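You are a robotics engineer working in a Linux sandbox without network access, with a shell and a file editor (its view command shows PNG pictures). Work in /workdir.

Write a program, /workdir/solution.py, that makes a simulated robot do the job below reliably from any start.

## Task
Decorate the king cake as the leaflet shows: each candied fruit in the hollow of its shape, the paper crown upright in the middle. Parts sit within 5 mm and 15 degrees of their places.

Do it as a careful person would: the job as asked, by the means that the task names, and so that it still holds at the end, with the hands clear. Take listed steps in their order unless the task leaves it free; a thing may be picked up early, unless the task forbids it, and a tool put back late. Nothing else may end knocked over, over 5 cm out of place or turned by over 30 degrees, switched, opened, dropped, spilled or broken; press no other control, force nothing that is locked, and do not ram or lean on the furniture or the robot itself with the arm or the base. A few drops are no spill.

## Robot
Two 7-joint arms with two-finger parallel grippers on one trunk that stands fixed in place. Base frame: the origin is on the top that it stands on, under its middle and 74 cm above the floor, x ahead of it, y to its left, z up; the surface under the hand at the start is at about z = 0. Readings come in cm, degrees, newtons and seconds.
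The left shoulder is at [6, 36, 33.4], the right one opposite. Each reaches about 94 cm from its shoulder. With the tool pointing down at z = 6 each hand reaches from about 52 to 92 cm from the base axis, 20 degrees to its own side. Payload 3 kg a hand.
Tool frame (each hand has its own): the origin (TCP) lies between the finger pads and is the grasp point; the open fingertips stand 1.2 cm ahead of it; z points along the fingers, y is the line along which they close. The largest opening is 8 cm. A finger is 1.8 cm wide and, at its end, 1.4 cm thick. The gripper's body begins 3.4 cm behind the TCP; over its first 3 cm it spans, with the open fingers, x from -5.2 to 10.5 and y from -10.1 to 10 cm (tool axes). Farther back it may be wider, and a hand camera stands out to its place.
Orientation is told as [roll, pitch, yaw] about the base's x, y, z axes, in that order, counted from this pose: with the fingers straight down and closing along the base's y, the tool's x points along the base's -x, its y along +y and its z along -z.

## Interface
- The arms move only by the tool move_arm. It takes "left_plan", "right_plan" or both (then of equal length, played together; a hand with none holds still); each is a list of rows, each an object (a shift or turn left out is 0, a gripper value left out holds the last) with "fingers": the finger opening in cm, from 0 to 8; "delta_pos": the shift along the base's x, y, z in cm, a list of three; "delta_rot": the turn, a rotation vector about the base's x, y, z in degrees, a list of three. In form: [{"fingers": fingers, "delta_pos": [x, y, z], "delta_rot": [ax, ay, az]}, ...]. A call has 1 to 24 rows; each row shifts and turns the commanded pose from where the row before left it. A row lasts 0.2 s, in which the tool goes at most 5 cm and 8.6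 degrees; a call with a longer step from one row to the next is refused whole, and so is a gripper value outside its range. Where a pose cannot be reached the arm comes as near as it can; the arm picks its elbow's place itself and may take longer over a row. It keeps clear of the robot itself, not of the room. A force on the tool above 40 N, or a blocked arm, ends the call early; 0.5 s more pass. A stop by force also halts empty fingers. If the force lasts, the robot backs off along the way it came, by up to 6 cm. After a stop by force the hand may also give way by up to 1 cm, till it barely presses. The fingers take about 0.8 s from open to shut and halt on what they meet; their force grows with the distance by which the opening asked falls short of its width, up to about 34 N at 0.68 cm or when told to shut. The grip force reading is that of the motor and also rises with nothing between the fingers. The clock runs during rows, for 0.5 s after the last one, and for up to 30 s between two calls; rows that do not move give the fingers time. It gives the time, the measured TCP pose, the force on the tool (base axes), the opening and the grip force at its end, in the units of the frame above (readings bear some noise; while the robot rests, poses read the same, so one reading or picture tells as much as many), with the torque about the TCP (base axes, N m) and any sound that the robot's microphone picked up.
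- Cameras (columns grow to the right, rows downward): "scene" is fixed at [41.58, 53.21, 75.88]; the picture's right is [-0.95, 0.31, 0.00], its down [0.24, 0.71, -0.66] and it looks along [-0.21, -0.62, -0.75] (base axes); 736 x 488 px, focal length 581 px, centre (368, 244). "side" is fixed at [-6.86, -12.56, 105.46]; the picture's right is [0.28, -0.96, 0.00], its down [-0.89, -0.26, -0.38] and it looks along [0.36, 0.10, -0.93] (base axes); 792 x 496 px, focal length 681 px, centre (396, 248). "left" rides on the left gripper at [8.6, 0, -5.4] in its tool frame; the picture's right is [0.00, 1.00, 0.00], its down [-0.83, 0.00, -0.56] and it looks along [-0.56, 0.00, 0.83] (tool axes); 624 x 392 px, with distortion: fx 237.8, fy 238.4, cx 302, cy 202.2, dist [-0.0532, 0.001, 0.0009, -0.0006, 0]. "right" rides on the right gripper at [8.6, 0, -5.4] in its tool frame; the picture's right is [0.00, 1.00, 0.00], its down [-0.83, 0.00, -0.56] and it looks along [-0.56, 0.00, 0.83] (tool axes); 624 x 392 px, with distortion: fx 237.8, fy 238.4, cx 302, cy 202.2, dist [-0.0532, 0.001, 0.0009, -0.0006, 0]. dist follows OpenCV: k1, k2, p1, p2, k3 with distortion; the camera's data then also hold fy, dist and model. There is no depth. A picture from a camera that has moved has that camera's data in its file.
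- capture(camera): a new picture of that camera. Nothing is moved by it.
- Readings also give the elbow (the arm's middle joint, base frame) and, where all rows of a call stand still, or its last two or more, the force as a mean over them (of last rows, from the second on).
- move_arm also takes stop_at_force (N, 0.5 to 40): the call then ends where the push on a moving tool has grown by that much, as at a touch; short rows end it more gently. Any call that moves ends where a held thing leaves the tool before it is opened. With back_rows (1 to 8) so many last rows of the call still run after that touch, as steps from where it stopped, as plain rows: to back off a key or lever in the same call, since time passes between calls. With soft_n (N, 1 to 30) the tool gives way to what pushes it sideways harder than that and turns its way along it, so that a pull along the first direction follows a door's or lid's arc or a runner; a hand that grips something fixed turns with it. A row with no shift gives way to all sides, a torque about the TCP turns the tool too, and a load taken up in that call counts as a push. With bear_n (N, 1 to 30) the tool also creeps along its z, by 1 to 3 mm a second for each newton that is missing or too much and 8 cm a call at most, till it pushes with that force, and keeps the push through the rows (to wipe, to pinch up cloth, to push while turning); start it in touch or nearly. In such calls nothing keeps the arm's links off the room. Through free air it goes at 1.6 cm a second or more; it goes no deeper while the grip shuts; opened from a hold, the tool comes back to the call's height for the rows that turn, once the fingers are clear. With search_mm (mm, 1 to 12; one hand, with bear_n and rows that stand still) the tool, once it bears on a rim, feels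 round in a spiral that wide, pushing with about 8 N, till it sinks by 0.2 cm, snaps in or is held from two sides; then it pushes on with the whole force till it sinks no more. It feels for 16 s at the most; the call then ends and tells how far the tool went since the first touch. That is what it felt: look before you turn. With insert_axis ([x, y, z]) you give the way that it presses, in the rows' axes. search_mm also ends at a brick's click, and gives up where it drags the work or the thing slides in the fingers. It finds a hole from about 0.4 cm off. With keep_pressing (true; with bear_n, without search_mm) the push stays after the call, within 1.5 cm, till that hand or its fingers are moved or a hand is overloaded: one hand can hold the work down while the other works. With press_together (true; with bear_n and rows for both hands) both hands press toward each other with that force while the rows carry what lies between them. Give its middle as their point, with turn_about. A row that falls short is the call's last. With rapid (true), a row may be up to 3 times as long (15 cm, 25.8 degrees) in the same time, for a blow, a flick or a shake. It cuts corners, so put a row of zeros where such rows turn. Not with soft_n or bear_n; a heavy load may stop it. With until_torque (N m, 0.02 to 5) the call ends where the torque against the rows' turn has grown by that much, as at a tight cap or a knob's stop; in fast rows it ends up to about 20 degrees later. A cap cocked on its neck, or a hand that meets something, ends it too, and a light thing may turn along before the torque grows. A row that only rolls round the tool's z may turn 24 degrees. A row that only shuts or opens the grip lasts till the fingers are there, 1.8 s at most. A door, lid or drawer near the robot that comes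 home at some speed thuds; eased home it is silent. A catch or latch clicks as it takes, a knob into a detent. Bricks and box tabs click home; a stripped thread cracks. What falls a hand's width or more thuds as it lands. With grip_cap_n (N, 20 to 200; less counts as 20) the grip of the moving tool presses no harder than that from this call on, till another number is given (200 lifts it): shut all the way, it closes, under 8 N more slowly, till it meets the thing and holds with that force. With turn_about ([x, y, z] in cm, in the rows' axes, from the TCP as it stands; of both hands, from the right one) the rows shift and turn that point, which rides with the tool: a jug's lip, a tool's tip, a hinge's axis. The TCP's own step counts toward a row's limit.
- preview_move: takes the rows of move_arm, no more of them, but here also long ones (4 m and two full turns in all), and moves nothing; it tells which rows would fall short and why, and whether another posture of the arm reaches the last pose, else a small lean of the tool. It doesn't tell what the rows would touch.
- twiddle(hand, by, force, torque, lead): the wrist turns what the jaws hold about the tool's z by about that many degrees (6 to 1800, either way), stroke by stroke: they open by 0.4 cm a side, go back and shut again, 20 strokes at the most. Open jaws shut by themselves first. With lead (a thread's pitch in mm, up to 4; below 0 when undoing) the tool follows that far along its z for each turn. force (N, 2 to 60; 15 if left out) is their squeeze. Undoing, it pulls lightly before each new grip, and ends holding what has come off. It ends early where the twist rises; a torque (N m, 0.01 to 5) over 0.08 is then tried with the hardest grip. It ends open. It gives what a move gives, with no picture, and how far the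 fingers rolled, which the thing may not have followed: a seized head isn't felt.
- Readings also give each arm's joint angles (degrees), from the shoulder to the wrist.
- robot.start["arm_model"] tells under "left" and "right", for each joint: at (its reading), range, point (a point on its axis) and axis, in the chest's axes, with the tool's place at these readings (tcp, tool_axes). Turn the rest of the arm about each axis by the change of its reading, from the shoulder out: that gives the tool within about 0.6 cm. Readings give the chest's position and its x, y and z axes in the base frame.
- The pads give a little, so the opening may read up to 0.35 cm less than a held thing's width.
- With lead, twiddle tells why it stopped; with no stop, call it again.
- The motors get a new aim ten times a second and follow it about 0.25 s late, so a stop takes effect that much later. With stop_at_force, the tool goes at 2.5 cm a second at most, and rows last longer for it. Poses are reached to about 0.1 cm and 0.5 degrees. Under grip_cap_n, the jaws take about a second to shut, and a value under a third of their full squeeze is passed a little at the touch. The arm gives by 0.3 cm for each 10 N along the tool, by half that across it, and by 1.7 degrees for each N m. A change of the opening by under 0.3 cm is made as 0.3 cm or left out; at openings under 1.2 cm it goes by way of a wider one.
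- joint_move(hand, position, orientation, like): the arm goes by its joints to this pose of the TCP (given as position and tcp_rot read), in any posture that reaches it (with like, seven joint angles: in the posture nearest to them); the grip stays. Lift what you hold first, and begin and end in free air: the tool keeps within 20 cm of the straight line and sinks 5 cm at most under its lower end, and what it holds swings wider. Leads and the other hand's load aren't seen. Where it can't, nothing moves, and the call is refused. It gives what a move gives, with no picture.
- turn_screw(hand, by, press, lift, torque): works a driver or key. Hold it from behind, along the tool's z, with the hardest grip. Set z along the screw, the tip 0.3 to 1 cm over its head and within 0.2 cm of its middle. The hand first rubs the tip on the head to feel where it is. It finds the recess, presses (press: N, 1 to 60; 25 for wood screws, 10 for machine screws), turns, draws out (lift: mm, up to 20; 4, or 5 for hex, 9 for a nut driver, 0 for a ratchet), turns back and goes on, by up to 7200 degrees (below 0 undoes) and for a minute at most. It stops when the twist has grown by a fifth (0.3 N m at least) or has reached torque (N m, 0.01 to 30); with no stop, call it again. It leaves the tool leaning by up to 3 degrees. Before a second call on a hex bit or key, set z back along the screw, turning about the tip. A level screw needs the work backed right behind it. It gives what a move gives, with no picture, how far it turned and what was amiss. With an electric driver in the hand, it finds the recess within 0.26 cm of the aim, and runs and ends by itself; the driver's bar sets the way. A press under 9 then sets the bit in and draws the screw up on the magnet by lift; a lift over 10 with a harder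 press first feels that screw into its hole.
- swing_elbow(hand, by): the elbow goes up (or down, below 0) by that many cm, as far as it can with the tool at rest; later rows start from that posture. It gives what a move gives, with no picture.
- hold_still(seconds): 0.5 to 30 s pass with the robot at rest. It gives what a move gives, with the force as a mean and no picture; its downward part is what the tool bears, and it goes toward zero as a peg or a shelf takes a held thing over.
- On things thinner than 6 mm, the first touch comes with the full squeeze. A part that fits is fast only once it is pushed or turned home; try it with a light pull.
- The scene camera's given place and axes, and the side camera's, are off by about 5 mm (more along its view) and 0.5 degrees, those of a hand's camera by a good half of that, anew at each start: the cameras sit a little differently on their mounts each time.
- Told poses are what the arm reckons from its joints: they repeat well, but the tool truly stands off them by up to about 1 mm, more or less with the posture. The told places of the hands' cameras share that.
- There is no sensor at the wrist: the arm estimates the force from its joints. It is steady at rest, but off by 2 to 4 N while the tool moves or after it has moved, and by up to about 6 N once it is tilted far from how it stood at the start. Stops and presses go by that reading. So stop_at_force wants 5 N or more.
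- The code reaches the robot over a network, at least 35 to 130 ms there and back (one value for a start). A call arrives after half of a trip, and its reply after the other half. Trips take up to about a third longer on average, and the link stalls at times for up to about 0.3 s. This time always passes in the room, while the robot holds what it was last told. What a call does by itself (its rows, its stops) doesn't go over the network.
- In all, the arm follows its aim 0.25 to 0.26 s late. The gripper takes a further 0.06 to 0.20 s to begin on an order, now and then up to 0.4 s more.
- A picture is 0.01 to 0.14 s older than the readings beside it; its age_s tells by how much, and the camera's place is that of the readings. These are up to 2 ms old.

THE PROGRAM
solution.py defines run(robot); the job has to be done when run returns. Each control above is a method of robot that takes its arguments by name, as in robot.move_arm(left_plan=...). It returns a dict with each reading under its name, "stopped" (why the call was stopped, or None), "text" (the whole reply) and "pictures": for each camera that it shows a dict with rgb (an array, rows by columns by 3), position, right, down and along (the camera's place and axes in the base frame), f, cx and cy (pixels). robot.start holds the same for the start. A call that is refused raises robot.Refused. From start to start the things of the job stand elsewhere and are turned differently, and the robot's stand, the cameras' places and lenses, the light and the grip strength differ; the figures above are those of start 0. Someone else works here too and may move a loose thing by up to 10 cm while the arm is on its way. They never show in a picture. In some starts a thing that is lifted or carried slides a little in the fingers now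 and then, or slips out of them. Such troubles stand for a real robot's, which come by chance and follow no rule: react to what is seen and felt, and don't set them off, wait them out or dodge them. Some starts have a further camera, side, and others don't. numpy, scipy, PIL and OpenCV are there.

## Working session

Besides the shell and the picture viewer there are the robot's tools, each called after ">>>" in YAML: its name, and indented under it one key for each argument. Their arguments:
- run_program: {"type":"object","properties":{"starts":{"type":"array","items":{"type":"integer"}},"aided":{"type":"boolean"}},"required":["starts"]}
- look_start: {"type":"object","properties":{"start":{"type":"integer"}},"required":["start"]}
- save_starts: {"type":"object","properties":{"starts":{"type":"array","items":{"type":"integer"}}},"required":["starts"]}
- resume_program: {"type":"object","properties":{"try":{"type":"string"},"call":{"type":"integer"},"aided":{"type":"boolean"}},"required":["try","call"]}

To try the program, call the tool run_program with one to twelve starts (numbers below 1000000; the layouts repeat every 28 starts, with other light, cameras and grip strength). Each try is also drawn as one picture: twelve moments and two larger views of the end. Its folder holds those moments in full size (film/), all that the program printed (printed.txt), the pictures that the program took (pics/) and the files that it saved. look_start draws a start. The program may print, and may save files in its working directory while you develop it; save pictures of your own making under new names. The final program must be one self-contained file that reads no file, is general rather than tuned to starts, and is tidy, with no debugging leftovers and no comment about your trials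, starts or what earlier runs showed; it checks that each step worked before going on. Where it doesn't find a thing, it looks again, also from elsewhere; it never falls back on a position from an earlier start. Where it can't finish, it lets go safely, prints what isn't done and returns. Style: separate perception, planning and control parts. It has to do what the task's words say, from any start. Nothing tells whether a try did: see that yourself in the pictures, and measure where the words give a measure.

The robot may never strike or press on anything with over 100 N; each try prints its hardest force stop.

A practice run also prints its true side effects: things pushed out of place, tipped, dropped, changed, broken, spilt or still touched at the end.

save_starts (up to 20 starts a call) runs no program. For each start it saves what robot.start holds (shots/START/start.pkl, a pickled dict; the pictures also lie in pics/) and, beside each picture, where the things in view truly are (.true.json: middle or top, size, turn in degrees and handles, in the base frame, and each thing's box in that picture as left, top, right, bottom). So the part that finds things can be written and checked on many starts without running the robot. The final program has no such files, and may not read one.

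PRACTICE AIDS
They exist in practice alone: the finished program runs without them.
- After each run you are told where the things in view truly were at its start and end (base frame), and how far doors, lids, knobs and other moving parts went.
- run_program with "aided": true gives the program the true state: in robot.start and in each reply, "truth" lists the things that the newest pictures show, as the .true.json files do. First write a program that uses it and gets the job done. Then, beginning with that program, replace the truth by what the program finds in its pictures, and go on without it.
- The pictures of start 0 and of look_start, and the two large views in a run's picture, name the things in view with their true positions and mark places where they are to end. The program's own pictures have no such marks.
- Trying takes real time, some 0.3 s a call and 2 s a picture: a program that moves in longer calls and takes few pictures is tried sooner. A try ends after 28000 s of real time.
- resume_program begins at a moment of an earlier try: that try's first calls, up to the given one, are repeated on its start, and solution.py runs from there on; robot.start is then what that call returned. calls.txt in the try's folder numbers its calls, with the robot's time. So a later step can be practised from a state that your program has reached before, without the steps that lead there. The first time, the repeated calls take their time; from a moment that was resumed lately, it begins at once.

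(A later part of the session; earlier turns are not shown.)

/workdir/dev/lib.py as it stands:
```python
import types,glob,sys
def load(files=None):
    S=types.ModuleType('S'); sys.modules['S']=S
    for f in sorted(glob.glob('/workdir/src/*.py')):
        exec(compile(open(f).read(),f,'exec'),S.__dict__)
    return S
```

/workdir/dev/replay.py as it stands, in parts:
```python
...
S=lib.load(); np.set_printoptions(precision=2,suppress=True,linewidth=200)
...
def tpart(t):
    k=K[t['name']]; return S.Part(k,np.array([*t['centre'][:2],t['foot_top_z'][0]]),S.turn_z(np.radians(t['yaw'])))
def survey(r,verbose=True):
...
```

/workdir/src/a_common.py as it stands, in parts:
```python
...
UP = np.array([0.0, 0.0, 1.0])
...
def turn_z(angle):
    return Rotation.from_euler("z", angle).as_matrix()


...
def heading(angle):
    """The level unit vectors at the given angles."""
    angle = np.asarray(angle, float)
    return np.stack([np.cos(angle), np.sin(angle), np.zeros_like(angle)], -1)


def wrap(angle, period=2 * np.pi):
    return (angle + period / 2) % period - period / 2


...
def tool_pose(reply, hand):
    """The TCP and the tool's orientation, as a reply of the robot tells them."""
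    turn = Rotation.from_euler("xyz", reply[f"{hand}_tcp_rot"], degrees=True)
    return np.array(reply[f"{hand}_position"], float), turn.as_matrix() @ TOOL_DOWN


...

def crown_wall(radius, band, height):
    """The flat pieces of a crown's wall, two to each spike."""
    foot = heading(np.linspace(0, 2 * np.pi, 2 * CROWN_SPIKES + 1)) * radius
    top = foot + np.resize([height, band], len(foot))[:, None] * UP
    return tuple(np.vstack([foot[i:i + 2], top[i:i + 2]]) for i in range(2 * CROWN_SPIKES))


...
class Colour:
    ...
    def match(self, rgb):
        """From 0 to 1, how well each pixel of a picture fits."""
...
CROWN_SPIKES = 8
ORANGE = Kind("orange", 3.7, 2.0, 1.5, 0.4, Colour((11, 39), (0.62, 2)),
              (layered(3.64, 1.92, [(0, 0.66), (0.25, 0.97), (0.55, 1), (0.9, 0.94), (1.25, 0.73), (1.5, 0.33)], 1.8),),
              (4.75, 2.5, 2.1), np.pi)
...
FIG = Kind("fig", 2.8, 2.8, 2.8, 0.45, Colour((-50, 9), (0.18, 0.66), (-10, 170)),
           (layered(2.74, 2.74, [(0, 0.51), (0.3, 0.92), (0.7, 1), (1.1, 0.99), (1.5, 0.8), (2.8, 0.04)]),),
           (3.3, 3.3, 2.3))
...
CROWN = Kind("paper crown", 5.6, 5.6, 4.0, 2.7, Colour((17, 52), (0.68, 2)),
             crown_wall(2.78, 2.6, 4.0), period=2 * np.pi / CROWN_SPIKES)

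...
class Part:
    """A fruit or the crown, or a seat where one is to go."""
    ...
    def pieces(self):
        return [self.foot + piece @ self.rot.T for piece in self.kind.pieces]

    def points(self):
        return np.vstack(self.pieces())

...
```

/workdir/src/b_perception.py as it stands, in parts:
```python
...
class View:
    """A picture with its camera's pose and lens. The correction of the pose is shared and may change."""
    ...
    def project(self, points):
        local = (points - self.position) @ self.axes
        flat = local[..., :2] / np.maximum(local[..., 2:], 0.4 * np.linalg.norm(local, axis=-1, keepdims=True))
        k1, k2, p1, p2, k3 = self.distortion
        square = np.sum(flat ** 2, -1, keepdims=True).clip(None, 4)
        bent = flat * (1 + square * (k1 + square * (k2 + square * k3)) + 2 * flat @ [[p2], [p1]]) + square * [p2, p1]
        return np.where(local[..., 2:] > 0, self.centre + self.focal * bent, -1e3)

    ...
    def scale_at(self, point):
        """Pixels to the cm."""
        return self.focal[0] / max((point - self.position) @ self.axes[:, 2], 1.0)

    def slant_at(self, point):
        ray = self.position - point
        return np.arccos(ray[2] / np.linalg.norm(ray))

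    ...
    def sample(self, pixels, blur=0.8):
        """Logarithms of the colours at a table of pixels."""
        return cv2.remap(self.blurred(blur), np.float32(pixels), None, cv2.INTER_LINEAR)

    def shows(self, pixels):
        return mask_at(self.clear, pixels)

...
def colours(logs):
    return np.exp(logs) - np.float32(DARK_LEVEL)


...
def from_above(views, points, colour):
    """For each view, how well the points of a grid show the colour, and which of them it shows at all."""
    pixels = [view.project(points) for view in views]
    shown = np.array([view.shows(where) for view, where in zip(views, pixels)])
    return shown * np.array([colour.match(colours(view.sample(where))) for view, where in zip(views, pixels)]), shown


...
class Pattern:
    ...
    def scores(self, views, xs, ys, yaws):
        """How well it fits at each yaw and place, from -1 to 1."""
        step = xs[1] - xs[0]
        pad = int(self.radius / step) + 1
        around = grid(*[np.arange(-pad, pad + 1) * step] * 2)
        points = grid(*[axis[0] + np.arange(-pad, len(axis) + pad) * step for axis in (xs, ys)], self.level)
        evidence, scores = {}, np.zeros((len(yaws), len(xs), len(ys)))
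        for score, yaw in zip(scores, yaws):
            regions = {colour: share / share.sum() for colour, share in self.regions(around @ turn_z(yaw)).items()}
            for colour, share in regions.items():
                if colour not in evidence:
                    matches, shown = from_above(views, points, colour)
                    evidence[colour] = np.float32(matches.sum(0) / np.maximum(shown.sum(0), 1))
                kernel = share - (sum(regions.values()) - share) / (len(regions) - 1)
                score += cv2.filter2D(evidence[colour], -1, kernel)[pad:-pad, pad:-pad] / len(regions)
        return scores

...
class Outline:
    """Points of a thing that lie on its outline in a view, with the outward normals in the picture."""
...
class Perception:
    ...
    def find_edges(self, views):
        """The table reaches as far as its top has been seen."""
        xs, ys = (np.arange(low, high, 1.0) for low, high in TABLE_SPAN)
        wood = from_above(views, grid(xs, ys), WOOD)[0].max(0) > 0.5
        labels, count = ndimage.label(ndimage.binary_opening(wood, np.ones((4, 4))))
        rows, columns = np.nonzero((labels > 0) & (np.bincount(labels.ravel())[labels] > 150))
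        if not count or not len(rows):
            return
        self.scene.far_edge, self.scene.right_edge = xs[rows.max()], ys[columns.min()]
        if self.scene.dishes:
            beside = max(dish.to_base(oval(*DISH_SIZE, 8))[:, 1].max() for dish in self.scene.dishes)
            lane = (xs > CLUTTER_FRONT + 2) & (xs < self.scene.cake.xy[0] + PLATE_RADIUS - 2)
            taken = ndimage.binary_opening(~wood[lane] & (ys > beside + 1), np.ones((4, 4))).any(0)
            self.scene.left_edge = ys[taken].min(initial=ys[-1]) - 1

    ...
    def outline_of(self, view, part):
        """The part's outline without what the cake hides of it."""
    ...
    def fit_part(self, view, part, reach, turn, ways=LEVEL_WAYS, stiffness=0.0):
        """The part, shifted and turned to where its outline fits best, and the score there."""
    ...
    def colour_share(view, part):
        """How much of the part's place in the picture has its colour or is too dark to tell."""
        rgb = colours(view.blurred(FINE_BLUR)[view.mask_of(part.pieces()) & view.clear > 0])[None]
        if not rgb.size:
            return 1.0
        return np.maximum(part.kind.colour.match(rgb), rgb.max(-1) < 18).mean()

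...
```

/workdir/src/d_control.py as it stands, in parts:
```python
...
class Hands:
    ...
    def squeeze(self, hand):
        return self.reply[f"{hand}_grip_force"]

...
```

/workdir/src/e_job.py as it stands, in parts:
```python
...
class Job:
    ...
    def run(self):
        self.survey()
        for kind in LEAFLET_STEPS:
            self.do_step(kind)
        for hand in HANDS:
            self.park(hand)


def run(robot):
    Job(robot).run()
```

View /workdir/dev/t.png

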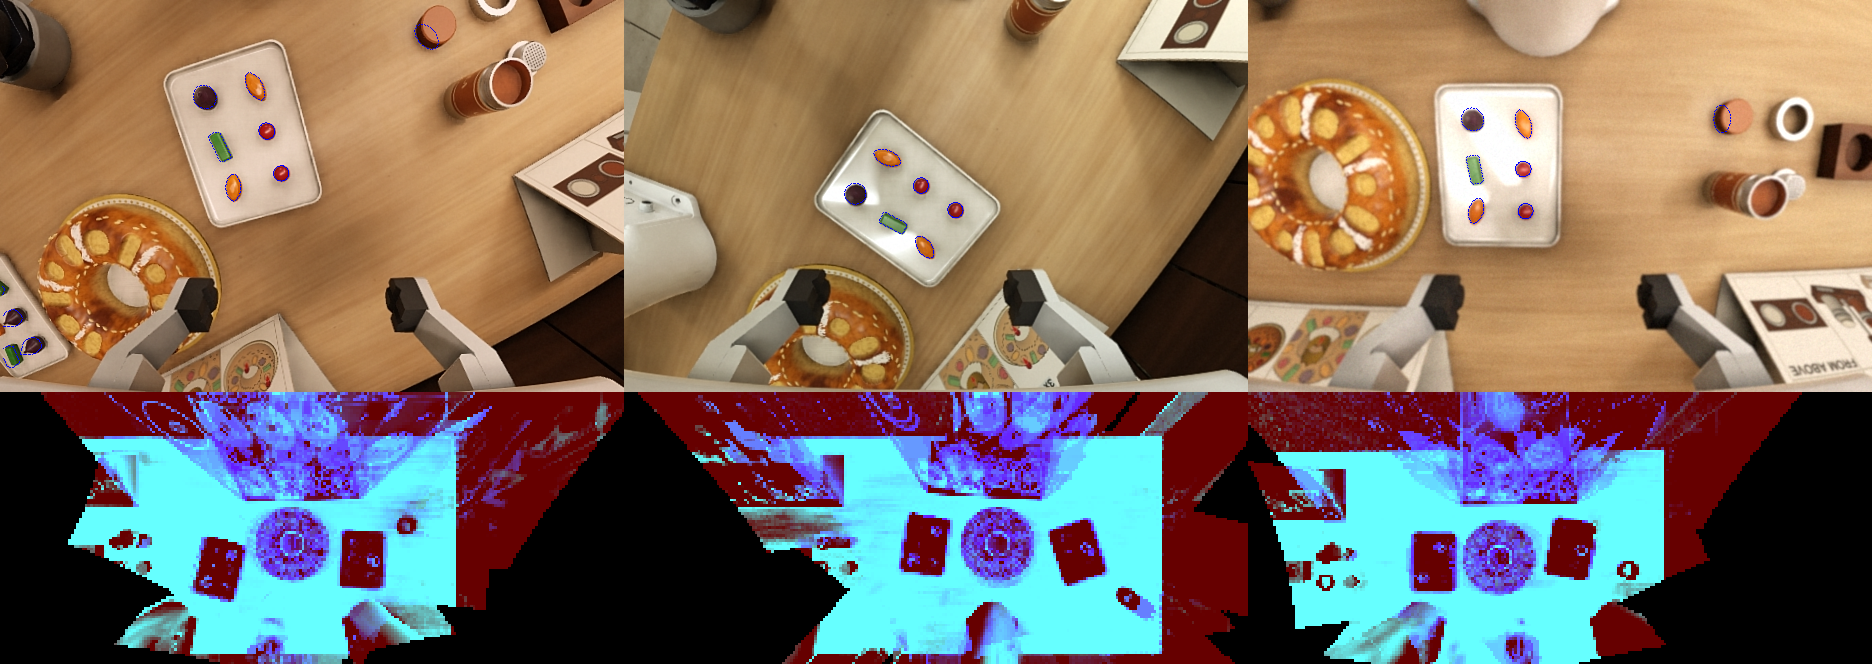

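```bash
cd /workdir && python3 - <<'EOF'
s=open('src/b_perception.py').read()
s=s.replace('''    """For each view, how well the points of a grid show the colour, and which of them it shows at all."""
    pixels = [view.project(points) for view in views]
    shown = np.array([view.shows(where) for view, where in zip(views, pixels)])
    return shown * np.array([colour.match(colours(view.sample(where))) for view, where in zip(views, pixels)]), shown
''','''    """How well each point of a grid has the colour, as a mean over the views that show it."""
    total, count = 0.0, 0
    for view in views:
        pixels = view.project(points)
        shown = view.shows(pixels)
        total, count = total + shown * colour.match(colours(view.sample(pixels))), count + shown
    return np.float32(total / np.maximum(count, 1))
''')
s=s.replace('''                    matches, shown = from_above(views, points, colour)
                    evidence[colour] = np.float32(matches.sum(0) / np.maximum(shown.sum(0), 1))
''','''                    evidence[colour] = from_above(views, points, colour)
''')
s=s.replace("WOOD)[0].max(0) > 0.5","WOOD) > 0.7").replace("(ys > beside + 1), np.ones((4, 4)))","(ys > beside + 1), np.ones((3, 3)))")
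open('src/b_perception.py','w').write(s)
EOF
cat > dev/replay2.py <<'EOF'
import sys; sys.path.insert(0,'dev')
from replay import *
import collections
from dataclasses import replace
R=collections.defaultdict(list); bad=[]; rng=np.random.default_rng(0)
for r in sys.argv[1:]:
    st,C,sc,E,V=survey(r,False); t0=time.time(); print(r,'far',round(sc.far_edge-sc.cake.xy[0]),'right',round(sc.right_edge-sc.cake.xy[1]),'left',round(sc.left_edge-sc.cake.xy[1]),len(sc.parts))
    stage=0;last=''
    for c in C[10:106]:
        if c['camera'] not in S.HANDS or 'search' in c['where']: continue
        w=c['where'].split('/')[-1]; stage=stage+1 if w==last else 0; last=w
        p,Rt=S.tool_pose(c['read'],c['camera']); v=V(c); TP=[tpart(t) for t in c['truth'] if t['name'] in K and t['tilt']<10]
        if not TP: continue
        q=min(TP,key=lambda q:np.linalg.norm((q.middle-p)*[1,1,.2])); 
        if np.linalg.norm((q.middle-p)[:2])>2.5: continue
        g=replace(q,foot=q.foot+np.append(rng.uniform(-.4,.4,2),0),rot=q.rot@S.turn_z(rng.uniform(-.2,.2)))
        held=c['read'][c['camera']+'_grip_force']>.8
        if held:
            L=S.Part(q.kind,Rt.T@(q.foot-p)+[rng.uniform(-.2,.2),0,rng.uniform(-.2,.2)],Rt.T@g.rot)
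            f,s=E.fit_part(v,S.Part(q.kind,p+Rt@L.foot,Rt@L.rot),.7,.4,Rt.T[[0,2]],.2)
        else: f,s=E.fit_part(v,g,.8,.4)
        d=f.foot-q.foot; a=np.degrees(S.wrap(f.yaw-q.yaw,q.kind.period)) if q.kind.period else 0; cs=E.colour_share(v,f)
        R[(q.kind.name[:6],w+str(stage))].append([np.linalg.norm(d[:2]),abs(d[2]),abs(a),s,cs])
        if np.linalg.norm(d[:2])>.25 or abs(a)>7 or s<.25 or cs<.4:
            im=c['pic']['rgb'][:,:,::-1].copy(); px=v.project(q.middle); im=cv2.resize(cv2.getRectSubPix(im,(150,150),tuple(px)),None,fx=2,fy=2,interpolation=cv2.INTER_CUBIC)
            for u in v.project(E.outline_of(v,f).points): cv2.circle(im,tuple(np.int32((u-px+75)*2)),1,(255,255,0),-1)
            cv2.putText(im,f"{r[9:]} {c['n']} {w}{stage} sl{np.degrees(v.slant_at(q.middle)):.0f}",(2,14),0,.45,(0,255,255)); cv2.putText(im,f"{Rt.T@d if held else d} a{a:.0f} s{s:.2f} c{cs:.1f}",(2,292),0,.42,(0,255,255)); bad.append(im)
    print(time.time()-t0)
for k in sorted(R): a=np.array(R[k]); print(k,len(a),'mean',a.mean(0),'max',a.max(0)[:3],'min',a.min(0)[3:])
print(len(bad)); bad=bad[:30]
while len(bad)%6: bad.append(bad[0]*0)
cv2.imwrite('dev/t.png',np.vstack([np.hstack(bad[i:i+6]) for i in range(0,len(bad),6)]))
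EOF
OMP_NUM_THREADS=1 python3 dev/replay2.py 013_start0 013_start1 013_start9 013_start18
```

```text
013_start0 far 39 right -60 left 50 12
3.049039602279663
013_start1 far 40 right -60 left 51 13
3.0113308429718018
013_start9 far 39 right -60 left 51 13
2.6771762371063232
013_start18 far 39 right -60 left 52 13
3.2973248958587646
('cherry', 'pick_up0') 9 mean [0.23 0.14 0.   0.57 0.87] max [0.5  0.37 0.  ] min [0.35 0.78]
('cherry', 'set_down0') 9 mean [0.24 0.12 0.   0.52 0.88] max [0.48 0.34 0.  ] min [0.38 0.8 ]
('cherry', 'set_down1') 9 mean [0.22 0.13 0.   0.51 0.89] max [0.6  0.34 0.  ] min [0.3  0.78]
('cherry', 'set_down2') 9 mean [0.12 0.   0.   0.54 0.85] max [0.45 0.   0.  ] min [0.38 0.7 ]
('cherry', 'sight0') 9 mean [0.11 0.   0.   0.72 0.83] max [0.2 0.  0. ] min [0.62 0.75]
('cherry', 'sight1') 9 mean [0.12 0.   0.   0.64 0.85] max [0.27 0.   0.  ] min [0.42 0.72]
('cherry', 'sight2') 9 mean [0.19 0.   0.   0.54 0.84] max [0.52 0.   0.  ] min [0.27 0.59]
('cherry', 'sight3') 1 mean [0.03 0.   0.   0.76 0.85] max [0.03 0.   0.  ] min [0.76 0.85]
('cherry', 'sight4') 1 mean [0.1  0.   0.   0.61 0.83] max [0.1 0.  0. ] min [0.61 0.83]
('cherry', 'sight5') 1 mean [0.15 0.   0.   0.42 0.81] max [0.15 0.   0.  ] min [0.42 0.81]
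('fig', 'pick_up0') 11 mean [0.3  0.25 0.   0.25 0.71] max [0.48 0.43 0.  ] min [0.07 0.43]
('fig', 'set_down0') 11 mean [0.28 0.28 0.   0.21 0.66] max [0.63 0.62 0.  ] min [0.05 0.33]
('fig', 'set_down1') 11 mean [0.29 0.24 0.   0.18 0.65] max [0.61 0.53 0.  ] min [0.05 0.37]
('fig', 'set_down2') 11 mean [0.15 0.   0.   0.28 0.75] max [0.48 0.   0.  ] min [0.15 0.57]
('fig', 'sight0') 11 mean [0.09 0.   0.   0.37 0.7 ] max [0.19 0.   0.  ] min [0.3  0.62]
('fig', 'sight1') 11 mean [0.18 0.   0.   0.28 0.69] max [0.3 0.  0. ] min [0.17 0.59]
('fig', 'sight10') 1 mean [0.23 0.   0.   0.21 0.42] max [0.23 0.   0.  ] min [0.21 0.42]
('fig', 'sight11') 1 mean [0.31 0.   0.   0.13 0.43] max [0.31 0.   0.  ] min [0.13 0.43]
('fig', 'sight12') 1 mean [0.6  0.   0.   0.09 0.41] max [0.6 0.  0. ] min [0.09 0.41]
('fig', 'sight2') 11 mean [0.27 0.   0.   0.21 0.69] max [0.82 0.   0.  ] min [0.06 0.5 ]
('orange', 'pick_up0') 12 mean [0.13 0.1  1.72 0.62 0.93] max [0.39 0.18 6.37] min [0.45 0.83]
('orange', 'set_down0') 11 mean [0.15 0.17 1.49 0.43 0.95] max [0.31 0.34 4.21] min [0.36 0.85]
('orange', 'set_down1') 11 mean [0.16 0.14 2.06 0.35 0.95] max [0.32 0.38 5.88] min [0.25 0.86]
('orange', 'set_down2') 11 mean [ 0.61  0.   16.48  0.34  0.94] max [ 0.98  0.   32.41] min [0.29 0.85]
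('orange', 'sight0') 12 mean [0.09 0.   0.94 0.69 0.94] max [0.15 0.   1.79] min [0.63 0.87]
('orange', 'sight1') 11 mean [0.08 0.   1.25 0.62 0.97] max [0.14 0.   2.65] min [0.58 0.91]
('orange', 'sight2') 12 mean [0.09 0.   1.8  0.52 0.95] max [0.14 0.   4.15] min [0.44 0.88]
('orange', 'sight3') 1 mean [0.03 0.   2.06 0.42 0.84] max [0.03 0.   2.06] min [0.42 0.84]
('orange', 'sight4') 1 mean [0.14 0.   0.78 0.41 0.89] max [0.14 0.   0.78] min [0.41 0.89]
('paper ', 'pick_up0') 3 mean [ 0.1   0.1  13.5   0.31  0.99] max [ 0.13  0.21 17.61] min [0.3  0.98]
('paper ', 'set_down0') 3 mean [ 0.09  0.18 17.54  0.26  0.93] max [ 0.1   0.41 21.69] min [0.19 0.89]
('paper ', 'set_down1') 3 mean [ 0.08  0.11 14.89  0.31  0.97] max [ 0.11  0.19 18.55] min [0.3  0.95]
('paper ', 'sight0') 3 mean [ 0.19  0.   19.55  0.32  0.95] max [ 0.25  0.   20.34] min [0.3 0.9]
('paper ', 'sight1') 3 mean [ 0.12  0.   13.97  0.31  0.99] max [ 0.16  0.   15.9 ] min [0.3  0.98]
('paper ', 'sight2') 3 mean [ 0.15  0.   15.31  0.31  0.97] max [ 0.21  0.   17.75] min [0.3  0.95]
('pumpki', 'pick_up0') 15 mean [0.08 0.06 1.43 0.64 0.88] max [0.23 0.23 3.58] min [0.47 0.53]
('pumpki', 'set_down0') 10 mean [0.07 0.05 1.73 0.55 0.92] max [0.18 0.13 4.62] min [0.45 0.78]
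('pumpki', 'set_down1') 10 mean [0.1  0.07 1.37 0.5  0.91] max [0.21 0.2  4.36] min [0.37 0.76]
('pumpki', 'set_down2') 10 mean [0.1  0.   1.09 0.57 0.95] max [0.18 0.   2.7 ] min [0.44 0.89]
('pumpki', 'sight0') 16 mean [0.07 0.   0.78 0.66 0.97] max [0.13 0.   2.21] min [0.58 0.91]
('pumpki', 'sight1') 16 mean [0.07 0.   0.63 0.64 0.96] max [0.11 0.   1.62] min [0.59 0.66]
('pumpki', 'sight2') 16 mean [0.06 0.   0.73 0.54 0.91] max [0.16 0.   2.38] min [0.43 0.52]
('pumpki', 'sight3') 1 mean [0.07 0.   0.33 0.65 0.95] max [0.07 0.   0.33] min [0.65 0.95]
('pumpki', 'sight4') 1 mean [0.09 0.   0.43 0.64 0.96] max [0.09 0.   0.43] min [0.64 0.96]
('pumpki', 'sight5') 1 mean [0.09 0.   0.87 0.64 0.96] max [0.09 0.   0.87] min [0.64 0.96]
('pumpki', 'sight6') 1 mean [0.09 0.   0.4  0.63 0.96] max [0.09 0.   0.4 ] min [0.63 0.96]
('pumpki', 'sight7') 1 mean [0.1  0.   0.9  0.64 0.95] max [0.1 0.  0.9] min [0.64 0.95]
('pumpki', 'sight8') 1 mean [0.1  0.   1.54 0.64 0.97] max [0.1  0.   1.54] min [0.64 0.97]
('pumpki', 'sight9') 1 mean [0.08 0.   0.79 0.63 0.96] max [0.08 0.   0.79] min [0.63 0.96]
98
```

View /workdir/dev/t.png

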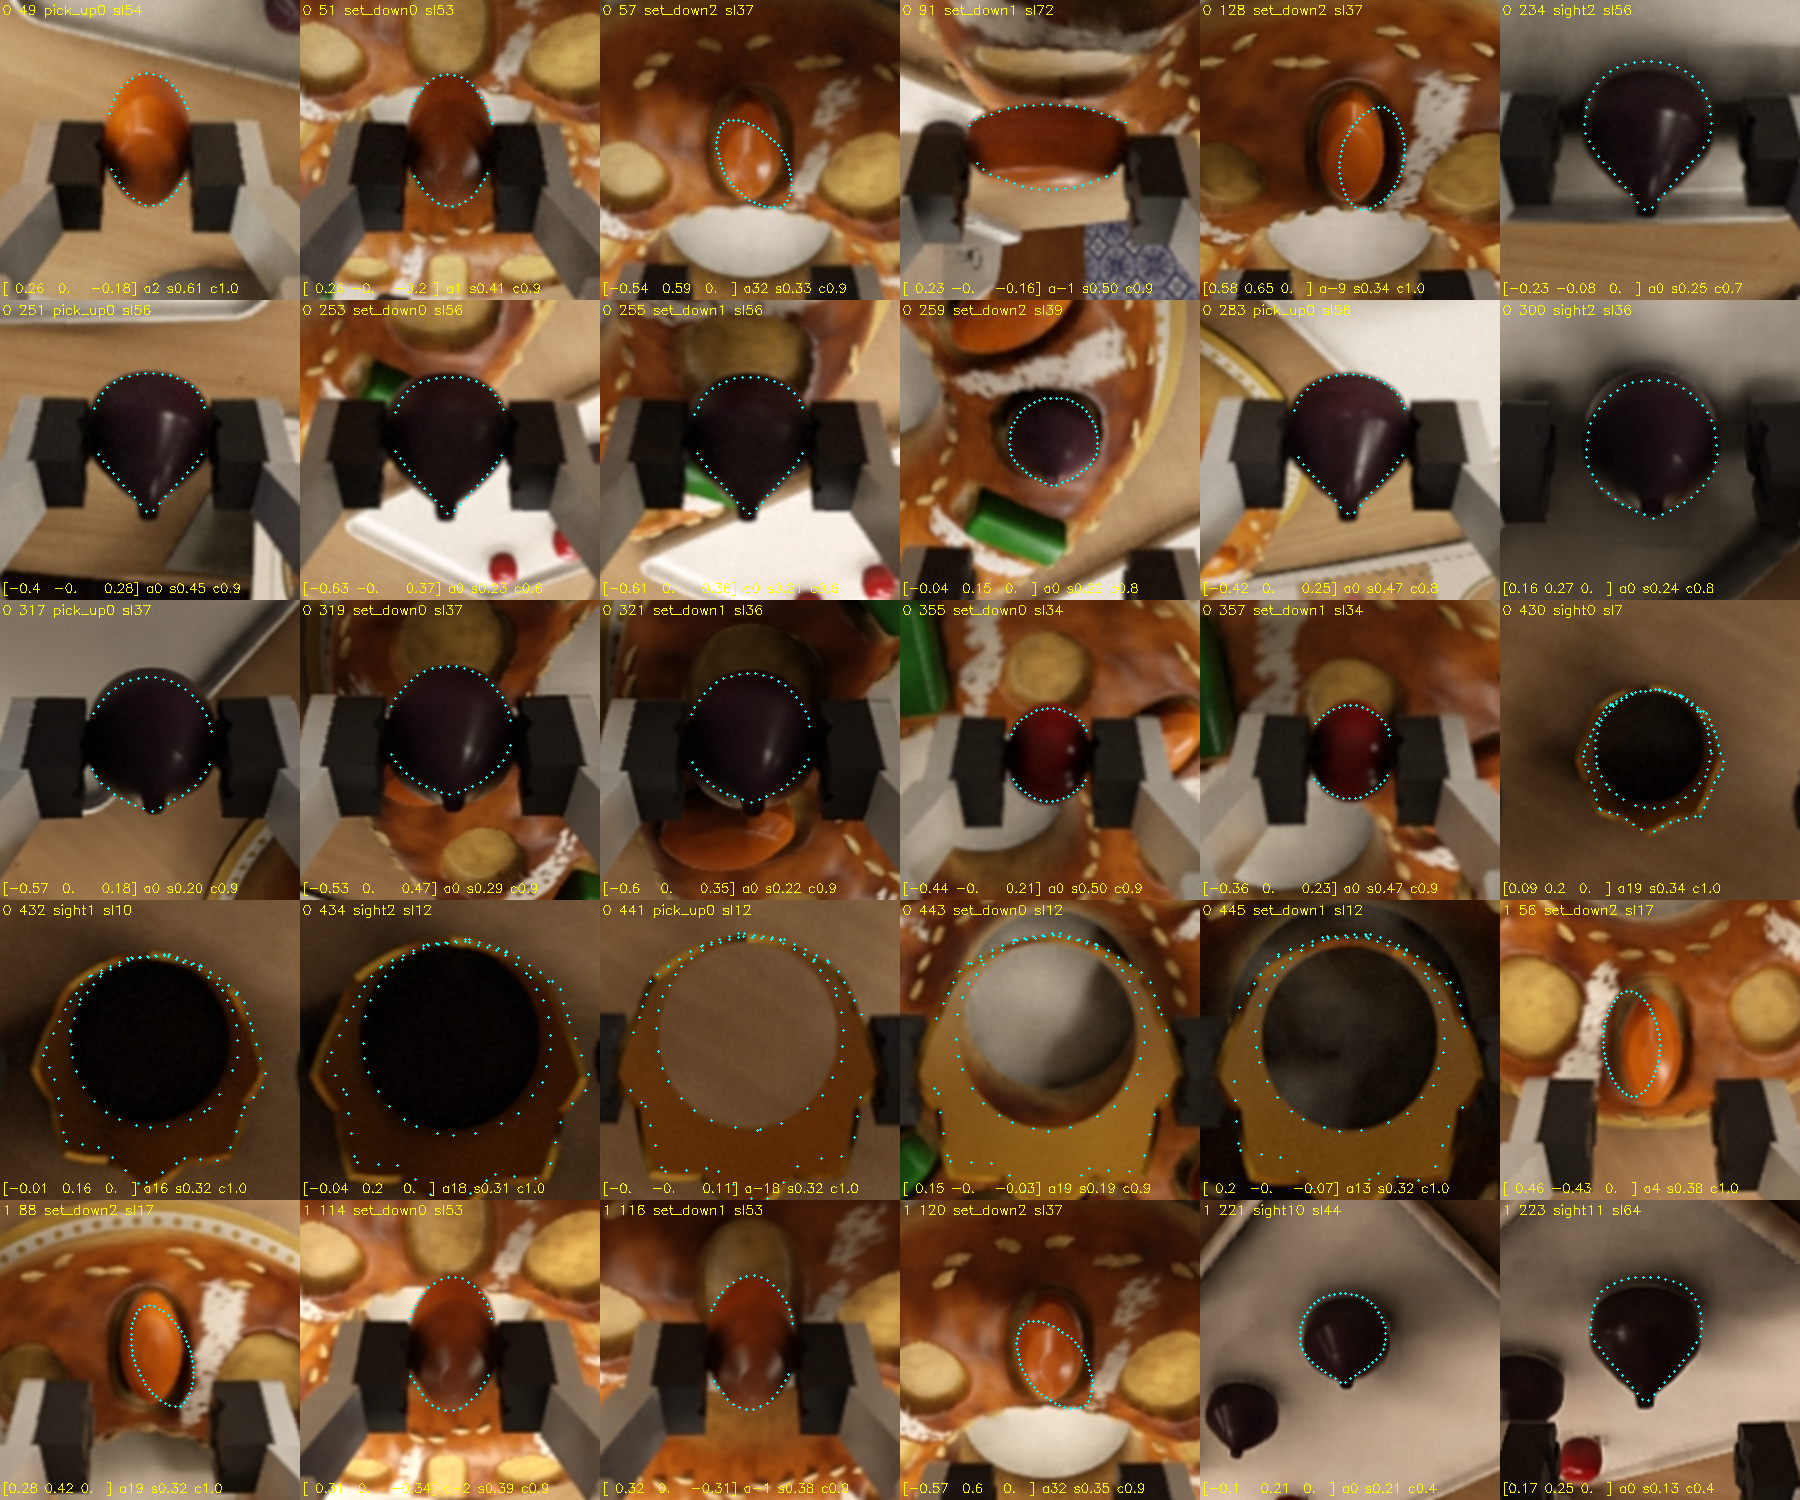

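```bash
cd /workdir && cat > dev/dbg1.py <<'EOF'
import sys; sys.path.insert(0,'dev')
from replay import *
x=pickle.load(open('dev/shape2.pkl','rb'))[48:].reshape(8,6); ims=[]; cases=[]
for ri,r in enumerate(['013_start0','013_start1','013_start9','013_start18']):
    st,C=data.run(r)
    for c in C[2:]:
        if c['camera'] not in S.HANDS: continue
        for t in c['truth']:
            if t['name']=='paper crown' and np.linalg.norm(t['centre']-c['pic']['position'])<30:
                v=S.View(c['pic'],c['camera'],x[2*ri+(c['camera']=='right')]); q=tpart(t); px=v.project(q.middle)
                if 40<px[0]<580 and 30<px[1]<330: cases.append((v,q,r,c['n'],np.degrees(v.slant_at(q.middle)),v.scale_at(q.middle)))
print(len(cases),[(c[2][9:],c[3],round(c[4]),round(c[5])) for c in cases])
cases.sort(key=lambda c:-c[5]*(c[4]>25)); 
for v,q,r,n,sl,sc in cases[:24:2]:
    px=v.project(q.middle); w=int(sc*9); f=400/w
    im=cv2.resize(cv2.getRectSubPix(np.uint8(np.clip(S.colours(v.logs[0])*1.5,0,255))[:,:,::-1].copy(),(w,w),tuple(px)),(400,400),interpolation=cv2.INTER_CUBIC)
    q.rot=q.rot@S.turn_z(np.pi/8)
    for u in v.project(S.Outline.of(v,q.pieces(),None,300).points): cv2.circle(im,tuple(np.int32((u-px)*f+200)),1,(255,255,0),-1)
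    ims.append(im)
cv2.imwrite('dev/t.png',np.vstack([np.hstack(ims[i:i+4]) for i in range(0,12,4)]))
EOF
OMP_NUM_THREADS=1 python3 dev/dbg1.py | cut -c1-600
```

```text
36 [('0', 330, 50, 13), ('0', 353, 50, 13), ('0', 430, 7, 12), ('0', 432, 11, 17), ('0', 434, 12, 20), ('0', 441, 13, 20), ('0', 443, 13, 20), ('0', 445, 12, 20), ('1', 221, 68, 11), ('1', 223, 79, 14), ('1', 225, 85, 15), ('1', 242, 67, 11), ('1', 457, 28, 13), ('1', 459, 43, 19), ('1', 461, 50, 21), ('1', 468, 49, 21), ('1', 470, 49, 21), ('1', 472, 49, 21), ('1', 476, 27, 12), ('9', 817, 19, 12), ('9', 819, 28, 18), ('9', 821, 32, 21), ('9', 828, 32, 21), ('9', 830, 32, 21), ('9', 832, 32, 21), ('9', 836, 18, 12), ('18', 95, 57, 11), ('18', 116, 57, 11), ('18', 194, 59, 14), ('18', 215, 59,
```

View /workdir/dev/t.png

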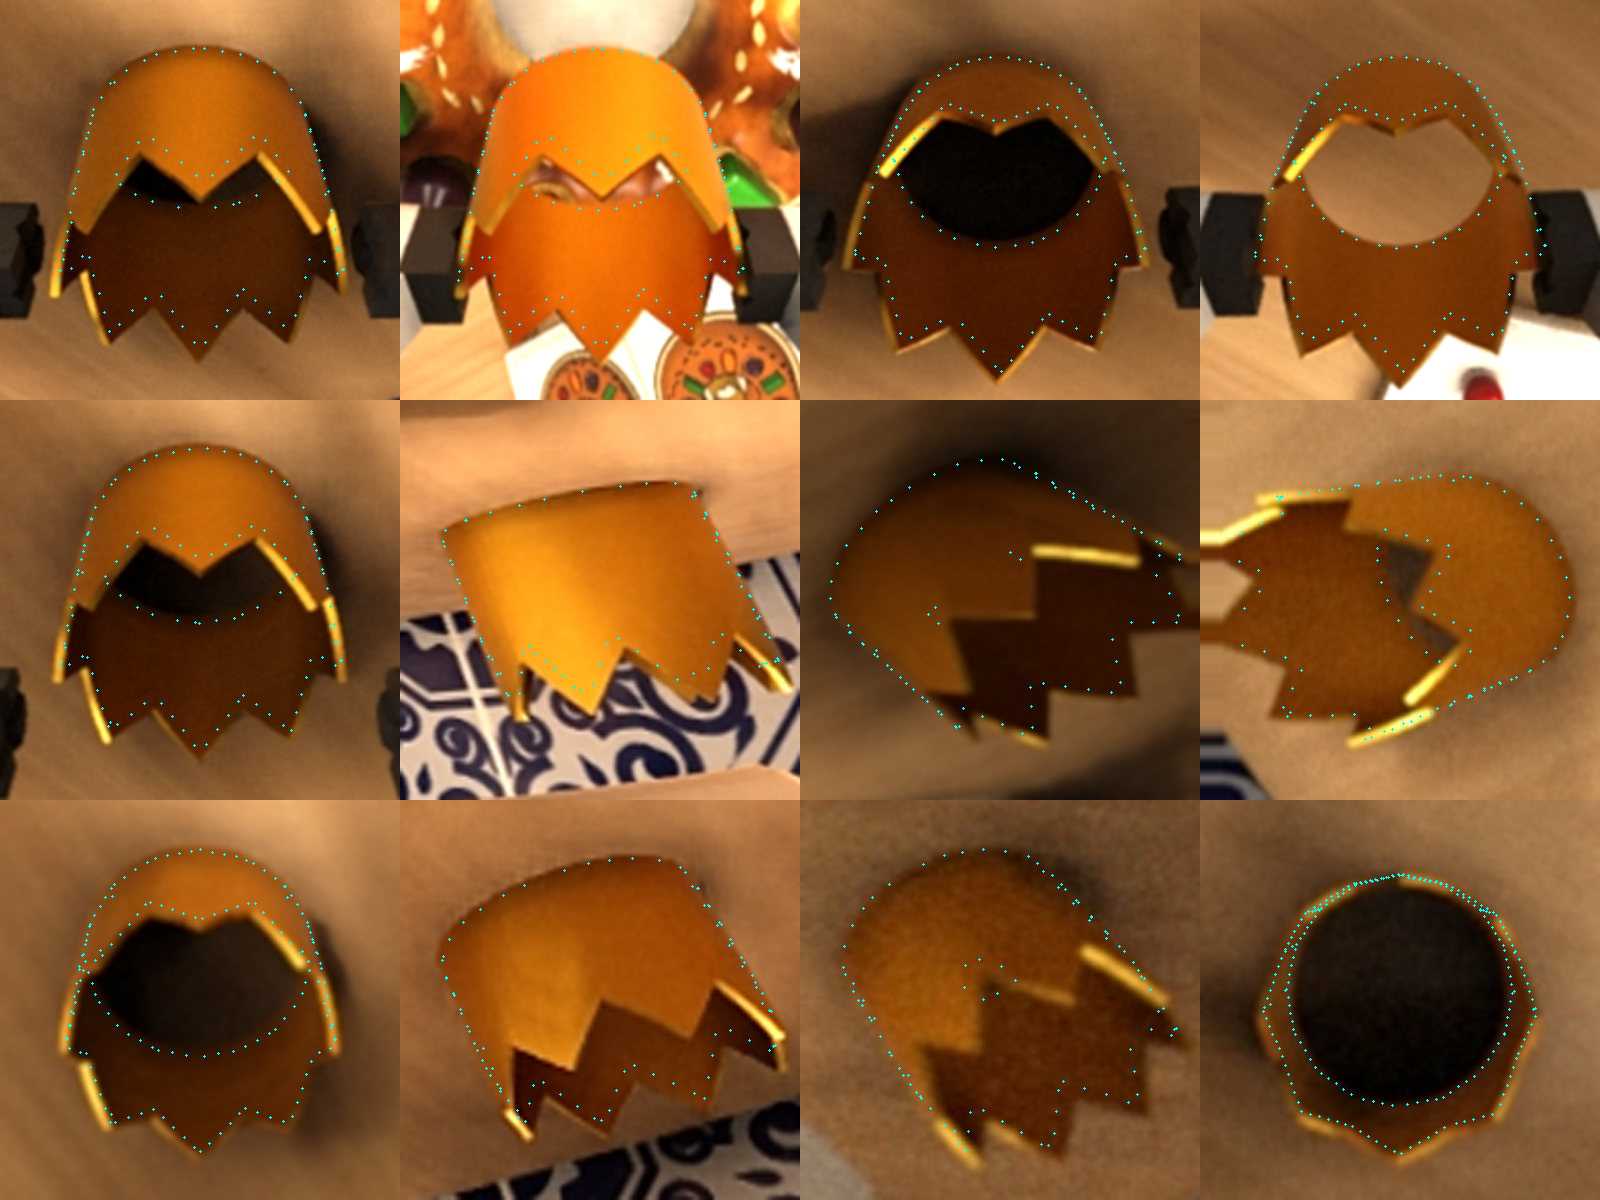

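```bash
cd /workdir && python3 - <<'EOF'
s=open('src/a_common.py').read()
s=s.replace('''def crown_wall(radius, band, height):
    """The flat pieces of a crown's wall, two to each spike."""
    foot = heading(np.linspace(0, 2 * np.pi, 2 * CROWN_SPIKES + 1)) * radius
    top = foot + np.resize([height, band], len(foot))[:, None] * UP
    return tuple(np.vstack([foot[i:i + 2], top[i:i + 2]]) for i in range(2 * CROWN_SPIKES))
''','''def crown_wall(radii, band, height):
    """The flat pieces of a crown's wall, two to each spike."""
    corners = [[heading(i * np.pi / CROWN_SPIKES) * radius + z * UP for radius in radii for z in (0, top)]
               for i, top in enumerate([band, height] * CROWN_SPIKES)]
    return tuple(np.array(corners[i - 1] + corners[i]) for i in range(len(corners)))
''').replace("crown_wall(2.78, 2.6, 4.0)","crown_wall((2.68, 2.8), 2.93, 4.12)")
open('src/a_common.py','w').write(s)
EOF
cat > dev/cases.py <<'EOF'
import sys; sys.path.insert(0,'dev')
from replay import *
import collections,copy
from dataclasses import replace
def build(runs):
    out=[]; rng=np.random.default_rng(0)
    for r in runs:
        st,C,sc,E,V=survey(r,False); stage=0;last=''
        for c in C[10:]:
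            if c['camera'] not in S.HANDS or 'search' in c['where']: continue
            w=c['where'].split('/')[-1]; stage=stage+1 if w==last else 0; last=w
            p,Rt=S.tool_pose(c['read'],c['camera']); TP=[tpart(t) for t in c['truth'] if t['name'] in K and t['tilt']<10]
            if not TP or stage>2: continue
            q=min(TP,key=lambda q:np.linalg.norm((q.middle-p)*[1,1,.2])); 
            if np.linalg.norm((q.middle-p)[:2])>2.5: continue
            v=V(c); held=c['read'][c['camera']+'_grip_force']>.8
            ray=q.middle-v.position; across=np.cross(Rt[:,1],ray); across/=np.linalg.norm(across)
            d=across*rng.uniform(-.3,.3) if held else np.append(rng.uniform(-.4,.4,2),0)
            out.append(dict(r=r,n=c['n'],v=v,E=E,q=q,g=replace(q,foot=q.foot+d,rot=q.rot@S.turn_z(rng.uniform(-.2,.2))),held=held,ways=np.array([across,0*across]) if held else S.LEVEL_WAYS,tag=('held' if held else w[:3]+str(stage)),Rt=Rt))
    return out
def score(cases,show=False):
    R=collections.defaultdict(list); bad=[]
    for c in cases:
        v,E,q=c['v'],c['E'],c['q']; f,s=E.fit_part(v,c['g'],.8,.4,c['ways'])
        d=f.foot-q.foot; a=np.degrees(S.wrap(f.yaw-q.yaw,q.kind.period)) if q.kind.period else 0
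        e=np.linalg.norm(d)*(1 if c['held'] else min(1,np.cos(v.slant_at(q.middle))/.75))
        R[q.kind.name[:6],c['tag']].append([e,abs(a),s])
        if show and (e>.25 or abs(a)>7 or s<show):
            px=v.project(q.middle); im=cv2.resize(cv2.getRectSubPix(np.uint8(S.colours(v.logs[0])+.5)[:,:,::-1].copy(),(150,150),tuple(px)),None,fx=2,fy=2,interpolation=cv2.INTER_CUBIC)
            for u in v.project(E.outline_of(v,f).points): cv2.circle(im,tuple(np.int32((u-px+75)*2)),1,(255,255,0),-1)
            cv2.putText(im,f"{c['r'][4:]} {c['n']} {c['tag']} sl{np.degrees(v.slant_at(q.middle)):.0f}",(2,14),0,.45,(0,255,255)); cv2.putText(im,f"{d} a{a:.0f} s{s:.2f}",(2,292),0,.42,(0,255,255)); bad.append(im)
    for k in sorted({k[0] for k in R}):
        print(k,' | '.join('%s e%.2f/%.2f a%.0f s%.2f/%.2f'%(t,*[(a[:,0].mean(),a[:,0].max(),a[:,1].max(),a[:,2].mean(),a[:,2].min()) for a in [np.array(R[k,t])]][0]) for kk,t in sorted(R) if kk==k))
    if bad:
        print(len(bad)); bad=bad[:24]
        while len(bad)%6: bad.append(bad[0]*0)
        cv2.imwrite('dev/t.png',np.vstack([np.hstack(bad[i:i+6]) for i in range(0,len(bad),6)]))
EOF
cat > dev/dbg1.py <<'EOF'
import sys; sys.path.insert(0,'dev')
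from cases import *
cs=build(['013_start0','013_start1','013_start9','013_start18'])
print('base'); score(cs)
def dist(a): return np.linalg.norm(a-0.5*a.mean(-1,keepdims=True),axis=-1)
def variant(sig,white,dark):
    def scores(self,shifts,blur):
        if len(self.points)<4: return np.zeros(len(shifts))
        pixels,step=self.view.project(self.points+shifts[:,None]),1.3*blur*self.normals
        deep,inner,outer=(self.view.sample(pixels+t*step,blur) for t in (-2,-1,1))
        rgb=S.colours(deep); own=np.median(deep,axis=1,keepdims=True)
        m=self.colour.match(rgb)
        if dark and self.colour is S.FIG.colour: m=np.maximum(m,np.clip((45-rgb.max(-1))/15,0,1))
        c=dist(inner-outer); b=m
        if sig: 
            b=b/(1+(dist(deep-own)/sig)**2); c=np.maximum(dist(outer-own)-dist(inner-own),0)*.5+.5*c
        if white and self.colour is S.ORANGE.colour and self.points[:,2].mean()>4: b=b*(1-S.WHITE.match(S.colours(self.view.sample(pixels+2*step,blur))))
        return np.mean(b*c/(c+.25),axis=1)
    S.Outline.scores=scores
for a in [(0,1,1),(.6,0,1),(.6,1,1),(.35,1,1)]:
    print(a); variant(*a); score(cs,a==(.6,1,1) and .15)
EOF
time OMP_NUM_THREADS=1 python3 dev/dbg1.py
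```

```text
base
cherry held e0.06/0.26 a0 s0.48/0.22 | pic0 e0.10/0.10 a0 s0.65/0.65 | set0 e0.05/0.05 a0 s0.48/0.48 | set2 e0.11/0.36 a0 s0.55/0.39 | sig0 e0.10/0.19 a0 s0.72/0.62 | sig1 e0.10/0.19 a0 s0.65/0.42 | sig2 e0.12/0.20 a0 s0.54/0.28
fig held e0.18/0.89 a0 s0.16/0.04 | set2 e0.14/0.47 a0 s0.28/0.15 | sig0 e0.08/0.22 a0 s0.37/0.30 | sig1 e0.15/0.35 a0 s0.29/0.16 | sig2 e0.19/0.32 a0 s0.21/0.05
orange held e0.05/0.17 a5 s0.46/0.26 | set2 e0.72/1.07 a39 s0.34/0.30 | sig0 e0.08/0.12 a2 s0.69/0.63 | sig1 e0.07/0.17 a3 s0.62/0.58 | sig2 e0.07/0.16 a5 s0.52/0.45
paper  held e0.07/0.17 a5 s0.36/0.22 | pic0 e0.14/0.14 a0 s0.37/0.37 | set2 e0.15/0.16 a8 s0.36/0.32 | sig0 e0.13/0.18 a4 s0.37/0.36 | sig1 e0.04/0.07 a9 s0.37/0.34 | sig2 e0.05/0.10 a5 s0.36/0.34
pumpki held e0.04/0.13 a5 s0.57/0.41 | set2 e0.09/0.14 a3 s0.57/0.43 | sig0 e0.07/0.14 a2 s0.66/0.58 | sig1 e0.07/0.13 a1 s0.64/0.60 | sig2 e0.06/0.12 a3 s0.54/0.43
(0, 1, 1)
cherry held e0.06/0.26 a0 s0.48/0.22 | pic0 e0.10/0.10 a0 s0.65/0.65 | set0 e0.05/0.05 a0 s0.49/0.49 | set2 e0.10/0.36 a0 s0.55/0.39 | sig0 e0.10/0.19 a0 s0.72/0.62 | sig1 e0.10/0.19 a0 s0.65/0.43 | sig2 e0.11/0.20 a0 s0.54/0.26
fig held e0.05/0.12 a0 s0.40/0.27 | set2 e0.13/0.37 a0 s0.44/0.31 | sig0 e0.06/0.11 a0 s0.43/0.33 | sig1 e0.09/0.17 a0 s0.40/0.25 | sig2 e0.09/0.21 a0 s0.43/0.26
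orange held e0.05/0.23 a12 s0.52/0.34 | set2 e0.16/0.35 a7 s0.57/0.44 | sig0 e0.09/0.14 a2 s0.70/0.65 | sig1 e0.08/0.17 a3 s0.65/0.61 | sig2 e0.08/0.18 a5 s0.57/0.47
paper  held e0.08/0.15 a4 s0.49/0.33 | pic0 e0.08/0.08 a0 s0.47/0.47 | set2 e0.16/0.19 a3 s0.47/0.45 | sig0 e0.09/0.16 a2 s0.54/0.49 | sig1 e0.09/0.15 a3 s0.56/0.54 | sig2 e0.12/0.27 a2 s0.53/0.50
pumpki held e0.04/0.13 a5 s0.57/0.43 | set2 e0.10/0.17 a3 s0.59/0.44 | sig0 e0.07/0.14 a2 s0.67/0.59 | sig1 e0.07/0.13 a1 s0.65/0.60 | sig2 e0.06/0.11 a3 s0.56/0.43
(0.6, 0, 1)
cherry held e0.06/0.23 a0 s0.35/0.12 | pic0 e0.09/0.09 a0 s0.51/0.51 | set0 e0.05/0.05 a0 s0.35/0.35 | set2 e0.11/0.34 a0 s0.44/0.24 | sig0 e0.13/0.18 a0 s0.65/0.51 | sig1 e0.12/0.19 a0 s0.57/0.36 | sig2 e0.11/0.22 a0 s0.42/0.21
fig held e0.05/0.18 a0 s0.31/0.17 | set2 e0.15/0.37 a0 s0.33/0.23 | sig0 e0.06/0.13 a0 s0.40/0.30 | sig1 e0.08/0.17 a0 s0.37/0.19 | sig2 e0.09/0.21 a0 s0.35/0.19
orange held e0.06/0.17 a8 s0.39/0.31 | set2 e0.25/0.76 a27 s0.45/0.23 | sig0 e0.09/0.19 a4 s0.60/0.53 | sig1 e0.09/0.17 a3 s0.55/0.47 | sig2 e0.09/0.17 a7 s0.44/0.32
paper  held e0.06/0.15 a5 s0.38/0.27 | pic0 e0.25/0.25 a0 s0.36/0.36 | set2 e0.13/0.14 a3 s0.38/0.36 | sig0 e0.09/0.17 a3 s0.40/0.36 | sig1 e0.12/0.15 a4 s0.40/0.36 | sig2 e0.16/0.27 a3 s0.40/0.36
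pumpki held e0.05/0.30 a5 s0.44/0.28 | set2 e0.20/0.94 a3 s0.49/0.38 | sig0 e0.08/0.15 a2 s0.57/0.50 | sig1 e0.09/0.16 a1 s0.53/0.41 | sig2 e0.06/0.13 a3 s0.43/0.33
(0.6, 1, 1)
cherry held e0.06/0.23 a0 s0.35/0.12 | pic0 e0.09/0.09 a0 s0.51/0.51 | set0 e0.05/0.05 a0 s0.35/0.35 | set2 e0.11/0.34 a0 s0.44/0.24 | sig0 e0.13/0.18 a0 s0.65/0.51 | sig1 e0.12/0.19 a0 s0.57/0.36 | sig2 e0.11/0.22 a0 s0.42/0.21
fig held e0.05/0.18 a0 s0.31/0.17 | set2 e0.15/0.37 a0 s0.33/0.23 | sig0 e0.06/0.13 a0 s0.40/0.30 | sig1 e0.08/0.17 a0 s0.37/0.19 | sig2 e0.09/0.21 a0 s0.35/0.19
orange held e0.08/0.68 a15 s0.35/0.23 | set2 e0.24/0.62 a13 s0.44/0.21 | sig0 e0.09/0.19 a4 s0.60/0.53 | sig1 e0.09/0.17 a3 s0.55/0.47 | sig2 e0.09/0.17 a7 s0.44/0.32
paper  held e0.06/0.15 a5 s0.38/0.27 | pic0 e0.25/0.25 a0 s0.36/0.36 | set2 e0.13/0.14 a3 s0.38/0.36 | sig0 e0.09/0.17 a3 s0.40/0.36 | sig1 e0.12/0.15 a4 s0.40/0.36 | sig2 e0.16/0.27 a3 s0.40/0.36
pumpki held e0.05/0.30 a5 s0.44/0.28 | set2 e0.20/0.94 a3 s0.49/0.38 | sig0 e0.08/0.15 a2 s0.57/0.50 | sig1 e0.09/0.16 a1 s0.53/0.41 | sig2 e0.06/0.13 a3 s0.43/0.33
14
(0.35, 1, 1)
cherry held e0.06/0.23 a0 s0.27/0.09 | pic0 e0.10/0.10 a0 s0.43/0.43 | set0 e0.05/0.05 a0 s0.28/0.28 | set2 e0.11/0.34 a0 s0.38/0.16 | sig0 e0.13/0.17 a0 s0.58/0.42 | sig1 e0.13/0.19 a0 s0.49/0.32 | sig2 e0.13/0.26 a0 s0.35/0.17
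fig held e0.05/0.18 a0 s0.26/0.14 | set2 e0.15/0.37 a0 s0.28/0.19 | sig0 e0.06/0.11 a0 s0.38/0.27 | sig1 e0.08/0.18 a0 s0.34/0.17 | sig2 e0.09/0.21 a0 s0.31/0.15
orange held e0.09/0.68 a18 s0.27/0.19 | set2 e0.23/0.60 a22 s0.38/0.13 | sig0 e0.09/0.19 a6 s0.52/0.43 | sig1 e0.10/0.20 a3 s0.46/0.37 | sig2 e0.09/0.17 a8 s0.35/0.26
paper  held e0.06/0.15 a4 s0.33/0.24 | pic0 e0.22/0.22 a0 s0.30/0.30 | set2 e0.15/0.15 a3 s0.32/0.29 | sig0 e0.05/0.12 a2 s0.32/0.29 | sig1 e0.09/0.14 a4 s0.32/0.28 | sig2 e0.11/0.14 a10 s0.31/0.27
pumpki held e0.08/0.33 a5 s0.37/0.23 | set2 e0.20/0.94 a3 s0.43/0.33 | sig0 e0.09/0.15 a2 s0.50/0.43 | sig1 e0.10/0.19 a2 s0.45/0.31 | sig2 e0.07/0.16 a3 s0.35/0.24
real	1m34.010s
user	1m30.794s
sys	0m3.289s
```

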